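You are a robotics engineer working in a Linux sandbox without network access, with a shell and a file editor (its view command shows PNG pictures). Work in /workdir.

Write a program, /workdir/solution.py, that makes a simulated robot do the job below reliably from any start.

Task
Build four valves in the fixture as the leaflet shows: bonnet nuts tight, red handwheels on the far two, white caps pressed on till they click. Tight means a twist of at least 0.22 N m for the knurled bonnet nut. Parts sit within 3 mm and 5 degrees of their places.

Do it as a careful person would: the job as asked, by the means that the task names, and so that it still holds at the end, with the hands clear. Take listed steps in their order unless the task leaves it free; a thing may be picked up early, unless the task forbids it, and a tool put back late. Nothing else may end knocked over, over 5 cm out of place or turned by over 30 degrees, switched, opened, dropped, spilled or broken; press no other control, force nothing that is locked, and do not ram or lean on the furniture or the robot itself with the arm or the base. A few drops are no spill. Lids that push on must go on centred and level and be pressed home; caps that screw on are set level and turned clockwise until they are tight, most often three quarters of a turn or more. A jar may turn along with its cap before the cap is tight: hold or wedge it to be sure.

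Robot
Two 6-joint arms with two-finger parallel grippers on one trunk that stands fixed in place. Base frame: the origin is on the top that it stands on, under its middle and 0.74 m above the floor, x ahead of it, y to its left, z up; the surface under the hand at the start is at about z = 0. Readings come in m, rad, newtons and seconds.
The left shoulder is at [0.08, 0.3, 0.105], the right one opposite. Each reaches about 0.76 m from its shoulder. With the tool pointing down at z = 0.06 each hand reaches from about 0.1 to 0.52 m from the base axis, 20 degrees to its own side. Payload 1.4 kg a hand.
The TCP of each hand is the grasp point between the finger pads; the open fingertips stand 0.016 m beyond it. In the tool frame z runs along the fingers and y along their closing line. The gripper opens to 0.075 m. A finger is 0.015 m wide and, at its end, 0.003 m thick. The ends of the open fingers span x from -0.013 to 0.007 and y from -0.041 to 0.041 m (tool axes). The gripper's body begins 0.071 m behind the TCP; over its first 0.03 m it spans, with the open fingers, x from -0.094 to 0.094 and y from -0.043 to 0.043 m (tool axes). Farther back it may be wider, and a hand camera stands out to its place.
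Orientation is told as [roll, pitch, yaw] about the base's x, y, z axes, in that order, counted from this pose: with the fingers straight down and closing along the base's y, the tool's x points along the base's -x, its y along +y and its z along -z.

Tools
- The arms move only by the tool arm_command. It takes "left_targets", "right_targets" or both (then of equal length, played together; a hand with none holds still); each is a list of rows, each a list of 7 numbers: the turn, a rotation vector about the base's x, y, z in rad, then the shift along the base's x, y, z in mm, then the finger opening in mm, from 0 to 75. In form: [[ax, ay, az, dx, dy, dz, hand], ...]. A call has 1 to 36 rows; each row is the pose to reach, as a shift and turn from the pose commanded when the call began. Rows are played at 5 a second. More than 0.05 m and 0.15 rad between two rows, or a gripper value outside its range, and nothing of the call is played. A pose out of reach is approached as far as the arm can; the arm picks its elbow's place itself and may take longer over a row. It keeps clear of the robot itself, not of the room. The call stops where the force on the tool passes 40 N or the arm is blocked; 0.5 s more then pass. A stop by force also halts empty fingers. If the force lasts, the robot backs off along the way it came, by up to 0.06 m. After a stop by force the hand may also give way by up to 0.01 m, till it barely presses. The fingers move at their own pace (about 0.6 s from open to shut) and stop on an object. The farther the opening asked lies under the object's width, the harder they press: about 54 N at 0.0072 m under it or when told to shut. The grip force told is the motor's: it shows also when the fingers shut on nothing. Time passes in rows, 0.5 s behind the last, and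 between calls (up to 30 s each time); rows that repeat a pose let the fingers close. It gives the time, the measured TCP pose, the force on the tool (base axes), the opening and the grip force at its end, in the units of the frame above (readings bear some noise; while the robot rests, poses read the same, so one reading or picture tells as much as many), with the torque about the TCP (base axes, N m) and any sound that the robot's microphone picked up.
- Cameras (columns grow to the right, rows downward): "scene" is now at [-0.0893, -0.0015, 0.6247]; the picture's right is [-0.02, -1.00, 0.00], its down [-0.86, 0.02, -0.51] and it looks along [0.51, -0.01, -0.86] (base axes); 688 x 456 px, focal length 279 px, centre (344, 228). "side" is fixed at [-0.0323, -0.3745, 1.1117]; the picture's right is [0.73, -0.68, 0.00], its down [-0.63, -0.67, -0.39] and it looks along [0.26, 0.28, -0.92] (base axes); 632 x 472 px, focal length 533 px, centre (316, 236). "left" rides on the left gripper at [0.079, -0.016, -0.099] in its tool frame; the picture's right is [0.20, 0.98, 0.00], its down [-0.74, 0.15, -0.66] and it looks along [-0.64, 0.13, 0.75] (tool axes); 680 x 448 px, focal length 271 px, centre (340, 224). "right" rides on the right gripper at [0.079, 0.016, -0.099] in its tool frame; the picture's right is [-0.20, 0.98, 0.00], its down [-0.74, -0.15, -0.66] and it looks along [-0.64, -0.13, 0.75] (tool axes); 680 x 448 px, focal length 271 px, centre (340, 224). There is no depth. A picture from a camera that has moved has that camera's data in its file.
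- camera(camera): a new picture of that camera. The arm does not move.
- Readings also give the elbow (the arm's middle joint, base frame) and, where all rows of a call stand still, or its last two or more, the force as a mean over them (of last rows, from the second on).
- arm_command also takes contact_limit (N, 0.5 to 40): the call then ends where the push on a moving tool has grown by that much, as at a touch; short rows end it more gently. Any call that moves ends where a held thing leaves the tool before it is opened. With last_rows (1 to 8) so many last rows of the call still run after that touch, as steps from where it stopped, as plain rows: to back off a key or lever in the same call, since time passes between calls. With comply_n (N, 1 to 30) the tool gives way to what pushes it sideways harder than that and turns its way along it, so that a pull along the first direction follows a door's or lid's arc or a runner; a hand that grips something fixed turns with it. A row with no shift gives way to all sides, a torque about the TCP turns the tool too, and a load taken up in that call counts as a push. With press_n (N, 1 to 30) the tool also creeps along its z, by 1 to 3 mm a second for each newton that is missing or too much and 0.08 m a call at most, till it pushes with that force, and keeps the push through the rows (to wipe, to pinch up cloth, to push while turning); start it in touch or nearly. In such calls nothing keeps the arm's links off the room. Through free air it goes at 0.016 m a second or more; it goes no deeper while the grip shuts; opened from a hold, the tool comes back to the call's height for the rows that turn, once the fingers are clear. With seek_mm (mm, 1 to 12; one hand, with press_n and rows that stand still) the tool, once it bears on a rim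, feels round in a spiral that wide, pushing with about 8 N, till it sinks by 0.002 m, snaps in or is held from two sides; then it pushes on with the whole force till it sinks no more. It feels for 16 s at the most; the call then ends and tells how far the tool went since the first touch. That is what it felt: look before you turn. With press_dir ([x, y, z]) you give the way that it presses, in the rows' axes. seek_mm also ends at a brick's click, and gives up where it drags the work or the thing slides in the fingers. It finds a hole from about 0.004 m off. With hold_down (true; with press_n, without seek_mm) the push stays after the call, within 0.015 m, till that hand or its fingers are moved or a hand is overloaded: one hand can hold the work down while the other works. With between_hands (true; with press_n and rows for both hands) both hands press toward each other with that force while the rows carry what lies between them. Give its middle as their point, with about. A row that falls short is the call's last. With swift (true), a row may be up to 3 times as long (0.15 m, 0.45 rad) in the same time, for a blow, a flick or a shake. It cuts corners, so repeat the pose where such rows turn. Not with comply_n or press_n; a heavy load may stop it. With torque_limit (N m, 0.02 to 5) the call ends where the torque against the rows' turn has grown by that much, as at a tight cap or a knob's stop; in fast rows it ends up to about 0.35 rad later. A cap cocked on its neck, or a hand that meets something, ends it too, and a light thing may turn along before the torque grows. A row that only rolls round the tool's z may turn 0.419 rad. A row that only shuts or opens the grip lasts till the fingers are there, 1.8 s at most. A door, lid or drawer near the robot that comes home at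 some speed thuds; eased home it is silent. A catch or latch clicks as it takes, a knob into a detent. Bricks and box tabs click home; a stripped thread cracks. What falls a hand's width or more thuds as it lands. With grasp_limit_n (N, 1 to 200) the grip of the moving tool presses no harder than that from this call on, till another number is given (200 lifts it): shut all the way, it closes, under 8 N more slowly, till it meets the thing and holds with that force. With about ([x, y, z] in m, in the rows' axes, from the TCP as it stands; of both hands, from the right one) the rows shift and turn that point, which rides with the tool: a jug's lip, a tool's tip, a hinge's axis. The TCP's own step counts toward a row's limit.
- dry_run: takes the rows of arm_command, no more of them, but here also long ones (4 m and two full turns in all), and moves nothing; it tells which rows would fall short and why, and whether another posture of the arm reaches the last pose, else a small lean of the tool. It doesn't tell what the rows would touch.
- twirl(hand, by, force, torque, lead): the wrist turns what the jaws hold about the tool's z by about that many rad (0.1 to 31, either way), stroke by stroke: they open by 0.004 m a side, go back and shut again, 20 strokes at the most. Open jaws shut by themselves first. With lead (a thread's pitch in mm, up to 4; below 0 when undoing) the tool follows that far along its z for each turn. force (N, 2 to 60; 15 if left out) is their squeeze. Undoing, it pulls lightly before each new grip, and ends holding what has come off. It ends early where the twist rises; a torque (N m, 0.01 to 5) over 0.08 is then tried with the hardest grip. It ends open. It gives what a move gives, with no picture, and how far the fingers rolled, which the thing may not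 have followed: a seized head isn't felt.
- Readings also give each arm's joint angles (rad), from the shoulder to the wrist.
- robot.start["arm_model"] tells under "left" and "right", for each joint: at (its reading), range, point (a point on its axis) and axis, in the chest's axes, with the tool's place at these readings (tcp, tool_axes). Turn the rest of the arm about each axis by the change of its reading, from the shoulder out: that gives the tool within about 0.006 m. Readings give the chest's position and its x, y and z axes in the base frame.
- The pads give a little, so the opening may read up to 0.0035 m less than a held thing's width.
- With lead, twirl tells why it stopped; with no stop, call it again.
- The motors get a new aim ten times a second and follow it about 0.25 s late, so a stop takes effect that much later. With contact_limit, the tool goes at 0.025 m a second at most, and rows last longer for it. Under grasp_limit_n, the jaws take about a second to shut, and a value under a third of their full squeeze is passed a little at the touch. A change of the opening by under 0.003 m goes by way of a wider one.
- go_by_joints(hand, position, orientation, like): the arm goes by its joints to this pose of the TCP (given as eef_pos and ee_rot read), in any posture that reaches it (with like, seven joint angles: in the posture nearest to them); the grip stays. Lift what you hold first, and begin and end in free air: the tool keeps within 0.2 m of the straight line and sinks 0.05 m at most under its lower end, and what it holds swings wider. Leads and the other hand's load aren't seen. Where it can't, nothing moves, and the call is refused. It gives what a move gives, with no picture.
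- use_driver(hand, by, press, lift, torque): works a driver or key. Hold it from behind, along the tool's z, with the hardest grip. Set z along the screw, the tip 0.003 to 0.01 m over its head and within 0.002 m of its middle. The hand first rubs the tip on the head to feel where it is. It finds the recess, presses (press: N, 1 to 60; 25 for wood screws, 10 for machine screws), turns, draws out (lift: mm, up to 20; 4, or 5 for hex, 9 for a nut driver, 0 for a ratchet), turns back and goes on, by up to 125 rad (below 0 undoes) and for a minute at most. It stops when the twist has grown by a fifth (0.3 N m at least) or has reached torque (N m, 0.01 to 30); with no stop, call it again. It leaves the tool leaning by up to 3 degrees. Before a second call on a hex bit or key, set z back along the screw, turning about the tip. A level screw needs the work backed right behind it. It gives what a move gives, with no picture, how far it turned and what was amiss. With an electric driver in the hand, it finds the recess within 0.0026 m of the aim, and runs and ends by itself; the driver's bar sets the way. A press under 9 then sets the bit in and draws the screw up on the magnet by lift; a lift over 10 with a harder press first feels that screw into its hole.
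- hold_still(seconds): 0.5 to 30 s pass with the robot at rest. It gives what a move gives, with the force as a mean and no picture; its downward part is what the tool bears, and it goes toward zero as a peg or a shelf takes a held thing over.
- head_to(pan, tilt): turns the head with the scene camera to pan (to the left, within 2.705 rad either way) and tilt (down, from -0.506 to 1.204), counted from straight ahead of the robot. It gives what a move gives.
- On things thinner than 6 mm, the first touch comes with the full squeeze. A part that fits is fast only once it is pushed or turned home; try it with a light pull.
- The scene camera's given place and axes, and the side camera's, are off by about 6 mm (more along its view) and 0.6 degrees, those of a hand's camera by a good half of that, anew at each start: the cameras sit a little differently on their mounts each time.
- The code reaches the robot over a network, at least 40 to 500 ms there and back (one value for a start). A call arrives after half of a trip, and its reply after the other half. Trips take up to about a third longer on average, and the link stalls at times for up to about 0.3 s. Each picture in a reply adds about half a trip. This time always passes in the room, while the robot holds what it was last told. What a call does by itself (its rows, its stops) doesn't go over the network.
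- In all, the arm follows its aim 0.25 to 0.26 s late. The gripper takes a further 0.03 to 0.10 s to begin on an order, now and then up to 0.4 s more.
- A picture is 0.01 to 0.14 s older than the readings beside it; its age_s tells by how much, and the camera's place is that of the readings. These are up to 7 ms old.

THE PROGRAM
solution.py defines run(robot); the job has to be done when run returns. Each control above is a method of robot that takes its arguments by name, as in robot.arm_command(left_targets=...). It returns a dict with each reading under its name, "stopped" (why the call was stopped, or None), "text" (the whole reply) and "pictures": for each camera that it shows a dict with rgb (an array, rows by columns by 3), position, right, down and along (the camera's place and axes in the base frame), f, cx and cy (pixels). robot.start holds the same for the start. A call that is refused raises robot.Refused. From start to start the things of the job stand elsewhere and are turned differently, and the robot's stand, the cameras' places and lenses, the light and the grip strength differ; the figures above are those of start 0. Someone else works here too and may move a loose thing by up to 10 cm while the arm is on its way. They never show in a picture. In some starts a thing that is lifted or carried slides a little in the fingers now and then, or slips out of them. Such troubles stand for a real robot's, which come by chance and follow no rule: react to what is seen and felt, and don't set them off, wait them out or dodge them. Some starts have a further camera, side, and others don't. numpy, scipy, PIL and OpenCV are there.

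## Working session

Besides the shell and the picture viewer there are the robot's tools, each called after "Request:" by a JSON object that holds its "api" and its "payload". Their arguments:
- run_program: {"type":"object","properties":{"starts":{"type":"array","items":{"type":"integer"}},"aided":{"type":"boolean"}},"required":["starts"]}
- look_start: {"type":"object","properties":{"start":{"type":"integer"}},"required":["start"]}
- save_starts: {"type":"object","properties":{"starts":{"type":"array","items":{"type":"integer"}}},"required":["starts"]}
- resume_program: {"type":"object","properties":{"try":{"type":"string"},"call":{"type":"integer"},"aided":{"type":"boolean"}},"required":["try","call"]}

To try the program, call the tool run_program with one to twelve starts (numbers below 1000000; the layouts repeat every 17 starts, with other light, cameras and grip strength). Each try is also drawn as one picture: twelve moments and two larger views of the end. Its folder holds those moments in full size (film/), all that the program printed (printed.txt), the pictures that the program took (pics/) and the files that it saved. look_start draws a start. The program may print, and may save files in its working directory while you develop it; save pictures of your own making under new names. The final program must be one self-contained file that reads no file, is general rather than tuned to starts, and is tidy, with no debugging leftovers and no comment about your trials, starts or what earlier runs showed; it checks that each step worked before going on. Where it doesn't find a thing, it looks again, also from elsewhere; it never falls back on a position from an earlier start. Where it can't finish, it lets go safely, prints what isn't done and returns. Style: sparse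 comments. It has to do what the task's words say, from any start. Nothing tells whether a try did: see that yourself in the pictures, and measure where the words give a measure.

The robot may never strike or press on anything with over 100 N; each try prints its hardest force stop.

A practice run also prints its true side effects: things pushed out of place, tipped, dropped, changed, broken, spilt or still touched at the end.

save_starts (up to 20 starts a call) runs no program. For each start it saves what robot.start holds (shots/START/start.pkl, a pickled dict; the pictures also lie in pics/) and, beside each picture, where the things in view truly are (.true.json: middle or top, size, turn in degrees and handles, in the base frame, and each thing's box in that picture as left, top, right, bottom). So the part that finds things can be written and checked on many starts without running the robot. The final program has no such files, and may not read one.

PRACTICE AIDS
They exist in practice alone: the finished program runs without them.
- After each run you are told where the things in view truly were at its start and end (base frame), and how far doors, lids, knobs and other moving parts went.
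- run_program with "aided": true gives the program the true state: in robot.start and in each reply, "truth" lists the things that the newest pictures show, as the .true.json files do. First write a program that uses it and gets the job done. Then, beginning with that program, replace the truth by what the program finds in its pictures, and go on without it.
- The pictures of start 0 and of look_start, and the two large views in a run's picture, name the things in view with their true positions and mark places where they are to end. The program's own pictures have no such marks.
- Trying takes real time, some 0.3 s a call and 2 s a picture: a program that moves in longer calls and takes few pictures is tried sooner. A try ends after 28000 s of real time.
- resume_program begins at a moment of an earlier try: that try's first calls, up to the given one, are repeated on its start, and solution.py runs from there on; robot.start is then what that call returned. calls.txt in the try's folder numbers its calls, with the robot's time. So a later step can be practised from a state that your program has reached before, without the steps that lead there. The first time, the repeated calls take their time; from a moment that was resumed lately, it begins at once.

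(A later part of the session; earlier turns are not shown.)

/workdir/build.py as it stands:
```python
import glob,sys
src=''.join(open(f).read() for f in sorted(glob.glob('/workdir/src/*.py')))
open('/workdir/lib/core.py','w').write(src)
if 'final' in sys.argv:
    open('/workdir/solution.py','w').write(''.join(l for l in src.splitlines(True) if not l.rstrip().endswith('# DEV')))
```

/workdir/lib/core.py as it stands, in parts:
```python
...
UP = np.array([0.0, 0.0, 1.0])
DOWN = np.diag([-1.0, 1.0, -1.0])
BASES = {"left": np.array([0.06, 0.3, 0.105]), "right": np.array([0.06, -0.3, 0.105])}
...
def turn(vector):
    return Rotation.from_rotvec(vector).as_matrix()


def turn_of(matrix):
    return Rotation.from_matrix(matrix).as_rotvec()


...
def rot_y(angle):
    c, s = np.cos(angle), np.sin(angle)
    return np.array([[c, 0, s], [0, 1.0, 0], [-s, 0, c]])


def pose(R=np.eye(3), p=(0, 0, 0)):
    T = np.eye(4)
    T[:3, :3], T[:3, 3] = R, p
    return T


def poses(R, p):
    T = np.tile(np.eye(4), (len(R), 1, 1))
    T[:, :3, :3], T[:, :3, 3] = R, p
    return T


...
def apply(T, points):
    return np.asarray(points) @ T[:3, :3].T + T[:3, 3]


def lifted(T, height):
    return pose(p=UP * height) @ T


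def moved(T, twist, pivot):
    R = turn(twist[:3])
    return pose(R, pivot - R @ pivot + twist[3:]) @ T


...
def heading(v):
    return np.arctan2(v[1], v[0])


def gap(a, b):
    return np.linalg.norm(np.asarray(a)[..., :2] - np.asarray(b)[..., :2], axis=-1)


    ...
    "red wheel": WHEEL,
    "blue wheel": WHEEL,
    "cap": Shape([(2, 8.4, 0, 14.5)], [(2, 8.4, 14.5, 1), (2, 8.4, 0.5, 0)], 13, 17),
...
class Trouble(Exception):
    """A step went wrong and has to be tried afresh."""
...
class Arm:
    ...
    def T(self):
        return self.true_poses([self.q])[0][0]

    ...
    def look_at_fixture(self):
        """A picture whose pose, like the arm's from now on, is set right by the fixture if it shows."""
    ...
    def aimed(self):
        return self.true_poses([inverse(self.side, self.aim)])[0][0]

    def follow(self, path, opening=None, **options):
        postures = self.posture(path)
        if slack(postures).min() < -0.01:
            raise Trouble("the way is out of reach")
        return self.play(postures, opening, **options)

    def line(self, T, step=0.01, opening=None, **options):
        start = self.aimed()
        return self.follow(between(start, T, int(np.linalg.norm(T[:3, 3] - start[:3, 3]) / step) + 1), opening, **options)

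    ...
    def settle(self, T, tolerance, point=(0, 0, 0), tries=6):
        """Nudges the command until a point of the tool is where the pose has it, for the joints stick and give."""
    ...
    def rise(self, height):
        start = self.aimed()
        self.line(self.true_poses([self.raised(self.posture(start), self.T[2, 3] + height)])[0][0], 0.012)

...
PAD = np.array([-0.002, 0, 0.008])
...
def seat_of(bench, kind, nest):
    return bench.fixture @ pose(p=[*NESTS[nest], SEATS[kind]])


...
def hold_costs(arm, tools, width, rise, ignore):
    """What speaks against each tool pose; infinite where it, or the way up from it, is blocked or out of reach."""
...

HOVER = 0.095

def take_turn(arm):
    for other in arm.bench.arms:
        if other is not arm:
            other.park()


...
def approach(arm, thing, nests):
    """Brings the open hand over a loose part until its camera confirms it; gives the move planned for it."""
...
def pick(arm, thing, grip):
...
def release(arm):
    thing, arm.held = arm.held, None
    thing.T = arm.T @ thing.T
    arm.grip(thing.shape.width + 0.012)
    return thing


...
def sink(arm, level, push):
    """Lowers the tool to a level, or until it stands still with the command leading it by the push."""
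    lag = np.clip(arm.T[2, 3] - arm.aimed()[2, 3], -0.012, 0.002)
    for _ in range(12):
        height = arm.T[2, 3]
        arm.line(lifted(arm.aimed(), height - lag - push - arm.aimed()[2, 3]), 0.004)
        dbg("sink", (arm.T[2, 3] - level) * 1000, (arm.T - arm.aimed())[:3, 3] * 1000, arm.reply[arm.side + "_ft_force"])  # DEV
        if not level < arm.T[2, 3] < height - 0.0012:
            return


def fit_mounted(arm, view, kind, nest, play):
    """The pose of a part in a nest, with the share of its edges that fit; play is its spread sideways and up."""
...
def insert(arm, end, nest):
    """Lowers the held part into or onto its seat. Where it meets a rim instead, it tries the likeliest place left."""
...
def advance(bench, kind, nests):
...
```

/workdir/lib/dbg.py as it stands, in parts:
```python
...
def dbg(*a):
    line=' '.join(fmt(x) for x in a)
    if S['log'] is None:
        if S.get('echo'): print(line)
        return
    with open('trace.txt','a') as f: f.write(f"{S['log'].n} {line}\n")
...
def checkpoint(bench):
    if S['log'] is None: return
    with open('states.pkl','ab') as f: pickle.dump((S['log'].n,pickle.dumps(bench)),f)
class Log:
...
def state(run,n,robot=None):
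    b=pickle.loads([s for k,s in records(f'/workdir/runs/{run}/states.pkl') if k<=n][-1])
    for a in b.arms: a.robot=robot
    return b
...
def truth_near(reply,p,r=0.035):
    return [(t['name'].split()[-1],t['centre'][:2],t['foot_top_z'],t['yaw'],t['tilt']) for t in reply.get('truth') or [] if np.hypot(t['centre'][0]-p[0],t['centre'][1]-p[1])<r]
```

```bash
cd /workdir && cut -c1-330 runs/011_start6/trace.txt | tail -n +5 | grep -v " sink"; tail -5 runs/011_start6/calls.txt
```

```text
268 sight [-0.41 0.41 -0.03]
268 hold 0.74 0.74 [0.02 0.10 0.07] [0.00 -0.00 -0.00]
268 mounted spindle 3 [-1.22 -0.28 -0.02] 0.00 0.70 59
274 aligned 0 [0.00 0.00 0.00] [0.1 0.8 13.8]
277 sunk [-0.57 0.01 0.51]
277 set [-1.82 -0.29 0.51] 0.02 6.70 [('spindle', [0.273, -0.004], [0.043, 0.107], -44.0, 0), ('body', [0.261, -0.004], [0.014, 0.065], -90.0, 0), ('nut', [0.273, -0.005], [0.063, 0.081], 64.0, 0)]
278 press12 [-2.09 -0.09 0.23] 0.05 8.40 [('spindle', [0.273, -0.004], [0.043, 0.107], -44.0, 0), ('body', [0.261, -0.004], [0.014, 0.065], -90.0, 0), ('nut', [0.273, -0.004], [0.063, 0.081], 64.0, 0)]
279 press22 [-2.00 0.04 -0.40] 0.03 11.10 [('spindle', [0.273, -0.004], [0.043, 0.107], -44.0, 0), ('body', [0.261, -0.004], [0.014, 0.065], -90.0, 0), ('nut', [0.273, -0.004], [0.063, 0.081], 64.0, 0)]
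280 turn [-0.91 -0.03 -0.31] 0.05 5.70 [('spindle', [0.273, -0.004], [0.043, 0.107], -44.0, 0), ('body', [0.261, -0.004], [0.014, 0.065], -90.0, 0), ('nut', [0.274, -0.004], [0.063, 0.081], 30.0, 0)]
281 turn [-0.38 0.12 0.23] 0.14 4.60 [('spindle', [0.274, -0.005], [0.043, 0.108], -45.0, 1), ('body', [0.262, -0.005], [0.014, 0.067], -91.0, 1), ('nut', [0.274, -0.005], [0.063, 0.082], -3.0, 1)]
283 spiral [-1.77 1.12 0.45] -0.06 1.70 [('spindle', [0.275, -0.005], [0.043, 0.108], -44.0, 2), ('body', [0.261, -0.005], [0.014, 0.066], -90.0, 2), ('nut', [0.275, -0.005], [0.062, 0.082], 0.0, 2)]
284 spiral [-1.27 0.57 0.25] -0.10 1.90 [('spindle', [0.275, -0.005], [0.043, 0.108], -44.0, 2), ('body', [0.261, -0.006], [0.014, 0.066], -90.0, 2), ('nut', [0.275, -0.006], [0.062, 0.081], 0.0, 2)]
285 spiral [-1.08 0.25 0.04] -0.14 0.20 [('spindle', [0.275, -0.006], [0.042, 0.107], -44.0, 2), ('body', [0.262, -0.006], [0.014, 0.066], -90.0, 2), ('nut', [0.275, -0.006], [0.062, 0.081], 1.0, 2)]
287 open [-3.6 0.6 1.1] 0.14 -0.70 [('spindle', [0.273, -0.006], [0.043, 0.107], -44.0, 0), ('body', [0.261, -0.006], [0.014, 0.065], -90.0, 0), ('nut', [0.273, -0.006], [0.063, 0.081], 1.0, 0)]
295 over [-1.42 0.49 0.43] -0.05 -0.90 [('spindle', [0.273, -0.006], [0.043, 0.107], -44.0, 0), ('body', [0.261, -0.006], [0.014, 0.065], -90.0, 0), ('nut', [0.273, -0.006], [0.063, 0.081], 1.0, 0)]
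297    >> twirl ['fingers rolled: 1.798', 'strokes: 5']
297 twirl [1.2 -3.9 -12.7] 0.00 0.20 [('spindle', [0.273, -0.005], [0.043, 0.107], -44.0, 0), ('body', [0.261, -0.005], [0.014, 0.065], -90.0, 0), ('nut', [0.273, -0.005], [0.062, 0.08], -99.0, 0)]
299    >> twirl ['fingers rolled: 0.052', 'strokes: 3', 'stopped: the arm has no room for the strokes']
299 twirl [2.3 -5.8 -18.9] -0.01 -0.30 [('spindle', [0.273, -0.005], [0.043, 0.107], -44.0, 0), ('body', [0.261, -0.005], [0.014, 0.065], -90.0, 0), ('nut', [0.273, -0.005], [0.062, 0.08], -99.0, 0)]
296 440.6 s camera
297 502.5 s twirl
298 502.8 s camera
299 561.0 s twirl
300 561.3 s camera
```

```bash
cd /workdir
cat >> src/g_job.py <<'EOF'


def stroke_turns(arm, nest):
    """Tool orientations of the longest clockwise stroke about a nest's axis."""
    centre, best = seat_of(arm.bench, "nut", nest)[:3, 3] + UP * 0.006, []
    yaws = turn((heading(centre - BASES[arm.side]) - np.arange(-16, 17) * 0.14)[:, None] * UP)
    for lean in (0.1, 0.05, 0.15, 0, 0.2, 0.25, 0.3, 0.35, 0.4, 0.45, 0.5):
        R = yaws @ rot_y(-lean) @ DOWN
        good = np.isfinite(hold_costs(arm, poses(R, centre - R @ PAD), 0.05, 0.008, arm.bench.built[nest]))
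        for run in np.split(np.arange(len(R)), np.flatnonzero(~good)):
            best = R[run[1:]] if len(run) - 1 > 1.1 * len(best) else best
    if len(best) < 4:
        raise Trouble("no room to turn the nut")
    return best


def run_down(arm, nest):
    """Screws the nut down stroke by stroke until the twist rises; ends gripping it."""
    R, centre = stroke_turns(arm, nest), seat_of(arm.bench, "nut", nest)[:3, 3] + UP * 0.0095
    turned, lags = 0.0, [(arm.T - arm.aimed())[:3, 3]]
    while turned < 45:
        stroke = poses(R, centre - UP * min(0.008, turned * PITCH / 2 / np.pi) - R @ PAD)
        here = (R[:, :, 1] @ arm.T[:3, 1]).argmax()
        arm.follow(pose(p=-np.mean(lags, 0)) @ stroke[here::-1], 0.05)
        lags.append((arm.T - arm.aimed())[:3, 3])
        arm.settle(stroke[0], 0.0015, PAD, 2)
        arm.grip(0)
        start = arm.T
        done = arm.follow(pose(p=-np.mean(lags, 0) - UP * 0.006) @ stroke, torque_limit=0.15)
        turned += (heading(start[:, 1]) - heading(arm.T[:, 1]) + 0.5) % (2 * np.pi) - 0.5
        dbg("stroke", len(R), turned, done, arm.width * 1000, (apply(arm.T, PAD) - centre) * 1000, arm.reply[arm.side + "_torque"][2])  # DEV
        if not done:
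            return
        arm.grip(0.05)
EOF
sed -i 's/^HOVER = 0.095/HOVER, PITCH = 0.095, 0.0015/' src/g_job.py; python3 build.py
cat > solution.py <<'EOF'
import os; os.environ['OPENBLAS_NUM_THREADS']='1'
import sys; sys.path.insert(0,'/workdir/lib')
from dbg import *
from core import *
@guarded
def run(robot):
    robot=Log(robot,256); bench=state('007_start6',256,robot)
    for a in bench.arms: a.drift=np.eye(4)
    nests=[3]
    arm=bench.arms[1]; thing=min(bench.loose,key=lambda t:gap(t.middle,(0.512,-0.131))); take_turn(arm)
    cost,grip,end,nest=approach(arm,thing,nests); pick(arm,thing,grip)
    insert(arm,end,nest); c=end[:3,3]
    bench.built[nest].append(release(arm))
    run_down(arm,nest)
    def rep(s): dbg(s,turn_of(arm.T[:3,:3]@tool[:3,:3].T)[2],'lag',turn_of(arm.T[:3,:3]@arm.aimed()[:3,:3].T)[2]*1000,(apply(arm.T,PAD)-c)*1000,arm.reply[arm.side+'_torque'][2],arm.reply[arm.side+'_ft_force'][2],[t[2:] for t in truth_near(arm.reply,c)])
    tool=arm.T; rep('stop')
    at=lambda a,dz=0: lifted(moved(tool,np.r_[0,0,a,0,0,0],c),dz)
    for a in np.arange(1,13)*0.025:
        arm.follow([at(-a,-0.008)]*3); rep('step')
        if 'crack' in arm.reply['text']: break
    arm.line(arm.T); arm.grip(0.05); arm.rise(0.06)
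    fit_mounted(arm, arm.look_at_fixture(), 'nut', nest, (0.0007, 0.006)); rep('end')
    checkpoint(bench)
    for kind in ('blue wheel','cap'):
        try: advance(bench,kind,[3])
        except Trouble as e: dbg(e); return
        dbg([truth_near(a.reply,c) for a in bench.arms])
EOF
```

```text
(no output)
```

Request:
{"api": "resume_program", "payload": {"try": "007_start6", "call": 256, "aided": true}}

```text
start 6: the program ran to its end; ended at 607 s after 118 calls; force stops 0; side effects: none; picture: runs/012_start6/film.png
truly, at the start (base frame, m): nickel-plated valve body middle [0.246, 0.432, 0.025], turned -155.0 degrees; valve spindle middle [0.227, 0.164, 0.032], turned -36.0 degrees; red handwheel middle [0.386, -0.119, 0.007], turned -114.0 degrees; nickel-plated valve body middle [0.548, 0.313, 0.025], turned 110.0 degrees; valve spindle middle [0.431, 0.479, 0.032], turned -94.0 degrees; red handwheel middle [0.363, -0.218, 0.007], turned -78.0 degrees; nickel-plated valve body middle [0.22, -0.141, 0.025], turned 101.0 degrees; valve spindle middle [0.446, 0.29, 0.032], turned 0.0 degrees; blue handwheel middle [0.627, -0.369, 0.007], turned 31.0 degrees; nickel-plated valve body middle [0.125, 0.06, 0.025], turned 5.0 degrees; valve spindle middle [0.263, 0.216, 0.032], turned 82.0 degrees; blue handwheel middle [0.464, -0.201, 0.007], turned -68.0 degrees; knurled bonnet nut middle [0.512, -0.131, 0.009], turned 19.0 degrees; white spindle cap middle [0.451, 0.332, 0.007], turned -149.0 degrees; knurled bonnet nut middle [0.478, 0.096, 0.009], turned 15.0 degrees; white spindle cap middle [0.517, 0.212, 0.007], turned -6.0 degrees
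truly, at the end (base frame, m): nickel-plated valve body middle [0.357, 0.105, 0.039], turned -89.0 degrees; valve spindle middle [0.37, -0.005, 0.075], turned -22.0 degrees; red handwheel middle [0.386, -0.119, 0.007], turned -114.0 degrees; nickel-plated valve body middle [0.261, 0.105, 0.039], turned -90.0 degrees; valve spindle middle [0.274, 0.104, 0.075], turned -169.0 degrees; red handwheel middle [0.363, -0.218, 0.007], turned -78.0 degrees; nickel-plated valve body middle [0.358, -0.006, 0.039], turned -90.0 degrees; valve spindle middle [0.274, -0.006, 0.075], turned -80.0 degrees; blue handwheel middle [0.627, -0.369, 0.007], turned 31.0 degrees; nickel-plated valve body middle [0.262, -0.006, 0.039], turned -91.0 degrees; valve spindle middle [0.37, 0.105, 0.075], turned 82.0 degrees; blue handwheel middle [0.274, -0.006, 0.09], turned -23.0 degrees; knurled bonnet nut middle [0.274, -0.006, 0.066], turned -130.0 degrees; white spindle cap middle [0.451, 0.332, 0.007], turned -149.0 degrees; knurled bonnet nut middle [0.478, 0.096, 0.009], turned 15.0 degrees; white spindle cap middle [0.517, 0.212, 0.007], turned -6.0 degrees
```

```bash
cd /workdir && cut -c1-230 runs/012_start6/trace.txt | tail -n +8 | grep -v " sink\|aligned" | head -70
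```

```text
278 sunk [-0.5 0.1 10.1]
283 sunk [0.08 1.12 0.00]
289 stroke 29 3.91 True 35.90 [0.77 -0.97 -0.13] 0.11
295 stroke 29 7.82 True 35.90 [1.46 -1.59 0.48] 0.15
300 stroke 29 11.73 True 36.30 [1.4 -1.6 -4.6] 0.14
306 stroke 29 15.64 True 36.30 [2.1 -3.4 -3.7] 0.12
310 stroke 29 19.55 True 36.30 [1.2 -2.2 -6.7] 0.10
314    >> arm_command ['stopped in row 21 (right hand): the torque grew by the amount asked; the commanded pose is now the measured one']
314 stroke 29 22.19 False 35.90 [3.7 -1.0 -6.6] -0.11
314 stop 0.00 lag 0.00 [3.7 -1.0 2.9] -0.11 1.00 [([0.043, 0.107], -77.0, 0), ([0.014, 0.065], -90.0, 0), ([0.057, 0.075], -120.0, 0)]
315 step -0.01 lag 16.64 [3.7 -1.0 2.8] 0.12 5.30 [([0.043, 0.107], -77.0, 0), ([0.014, 0.065], -90.0, 0), ([0.057, 0.075], -120.0, 0)]
316 step -0.02 lag 26.45 [3.8 -1.2 2.6] 0.14 4.00 [([0.043, 0.107], -78.0, 0), ([0.014, 0.065], -91.0, 0), ([0.057, 0.075], -121.0, 0)]
317 step -0.04 lag 39.26 [3.7 -1.3 2.6] 0.27 4.90 [([0.043, 0.107], -79.0, 0), ([0.014, 0.065], -92.0, 0), ([0.057, 0.075], -122.0, 0)]
318 step -0.05 lag 46.70 [3.7 -1.5 2.8] 0.35 4.00 [([0.043, 0.107], -79.0, 0), ([0.014, 0.065], -92.0, 0), ([0.057, 0.075], -122.0, 0)]
319 step -0.07 lag 55.53 [3.8 -1.6 2.9] 0.42 4.30 [([0.043, 0.107], -79.0, 0), ([0.014, 0.065], -92.0, 0), ([0.057, 0.075], -123.0, 0)]
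320 step -0.09 lag 59.56 [3.8 -1.5 2.8] 0.44 4.50 [([0.043, 0.107], -79.0, 0), ([0.014, 0.065], -92.0, 0), ([0.057, 0.075], -125.0, 0)]
321 step -0.11 lag 67.58 [3.9 -1.6 2.7] 0.46 4.50 [([0.043, 0.107], -79.0, 0), ([0.014, 0.065], -92.0, 0), ([0.057, 0.075], -126.0, 0)]
322 step -0.13 lag 72.61 [4.0 -1.6 2.7] 0.54 5.10 [([0.043, 0.107], -79.0, 0), ([0.014, 0.065], -92.0, 0), ([0.057, 0.075], -127.0, 0)]
323 step -0.14 lag 80.65 [3.9 -1.6 2.7] 0.60 4.00 [([0.043, 0.107], -80.0, 0), ([0.014, 0.065], -92.0, 0), ([0.057, 0.075], -128.0, 0)]
324 step -0.16 lag 86.68 [3.9 -1.6 2.8] 0.61 5.00 [([0.043, 0.107], -80.0, 0), ([0.014, 0.065], -92.0, 0), ([0.057, 0.075], -129.0, 0)]
325 step -0.18 lag 94.49 [3.9 -1.6 2.7] 0.74 4.40 [([0.043, 0.107], -80.0, 0), ([0.014, 0.065], -92.0, 0), ([0.057, 0.075], -130.0, 0)]
326 step -0.20 lag 103.52 [3.8 -1.6 2.7] 0.84 4.00 [([0.043, 0.107], -80.0, 0), ([0.014, 0.065], -92.0, 0), ([0.057, 0.075], -130.0, 0)]
330 sight [-1.32 0.67 -0.13]
330 mounted nut 3 [-0.2 -0.8 -6.6] 0.00 0.73 81
330 end -0.19 lag 4.99 [2.3 -0.9 62.2] -0.10 1.10 [([0.043, 0.107], -80.0, 0), ([0.014, 0.065], -91.0, 0), ([0.057, 0.075], -130.0, 0)]
330 GO right blue wheel [459.5 -195.8 8.6]
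332 hover blue wheel True blue wheel [459.5 -195.8 8.6] [0.32 -1.78 -0.63] 1.23 0.00
332 plan 1.36 3 [270.5 -0.8 84.0] lean 0.21
335 close look [0.20 -0.22 -0.32] 0.73 0.98
337 grip 44.40 [0.61 0.66 -1.06] [0.22 0.58 -0.09 -0.66 -0.07 -0.51]
338 held [0.29 0.22 -0.00] 0.73 0.00 0.93
341 sight [-1.21 0.74 -0.96]
341 hold 0.87 0.87 [-0.04 -0.03 0.00] [-0.00 0.00 0.00]
341 mounted spindle 3 [-0.25 -0.42 -0.02] 0.00 0.88 28
349 sunk [-0.26 -0.20 -1.84]
352 sight [0.89 -0.00 1.42]
352 mounted blue wheel 3 [-0.47 -0.80 -0.65] 0.00 0.89 83
352 [[('spindle', [0.273, -0.004], [0.043, 0.107], -45.0, 0), ('body', [0.261, -0.005], [0.014, 0.065], -91.0, 0)], [('spindle', [0.274, -0.006], [0.043, 0.107], -80.0, 0), ('body', [0.262, -0.006], [0.014, 0.065], -91.0, 0), ('ha
352 GO right cap [461.2 -66.8 8.8]
354 hover cap True cap [461.2 -66.8 8.8] [0.34 1.32 -1.22] 1.13 0.00
354 plan 2.02 3 [270.5 -0.8 97.0] lean 0.21
357 close look [0.72 0.53 0.67] 0.96 0.83
359 grip 15.50 [-0.87 -0.59 1.27] [0.50 0.80 -0.47 -0.49 -0.07 -0.52]
360 held [-1.62 0.46 -0.35] 0.61 0.00 0.68
363 sight [0.22 0.11 0.05]
363 hold 0.31 0.31 [-1.08 -0.15 -0.63] [0.00 -0.00 -0.00]
363 mounted spindle 3 [0.03 -0.22 -0.00] 0.00 0.85 33
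371    >> arm_command ['heard: snap']
371 sunk [-0.09 -1.23 0.96]
374 sight [-0.27 0.36 0.21]
374 mounted cap 3 [-0.31 -0.70 -0.97] 0.00 0.94 45
374 [[('spindle', [0.273, -0.004], [0.043, 0.107], -45.0, 0), ('body', [0.261, -0.005], [0.014, 0.065], -91.0, 0)], [('spindle', [0.274, -0.006], [0.043, 0.107], -80.0, 0), ('body', [0.262, -0.006], [0.014, 0.065], -91.0, 0), ('ha
```

```bash
cd /workdir && ls && wc -l src/*.py
```

```text
build.py
crop.py
lib
mont.py
pics
runs
shots
show.py
snaps.py
solution.py
src
start0
tmp
  121 src/a_kin.py
  290 src/b_vis.py
  209 src/c_bench.py
  232 src/d_arm.py
   86 src/e_survey.py
  115 src/f_plan.py
  245 src/g_job.py
   34 src/h_main.py
 1332 total
```

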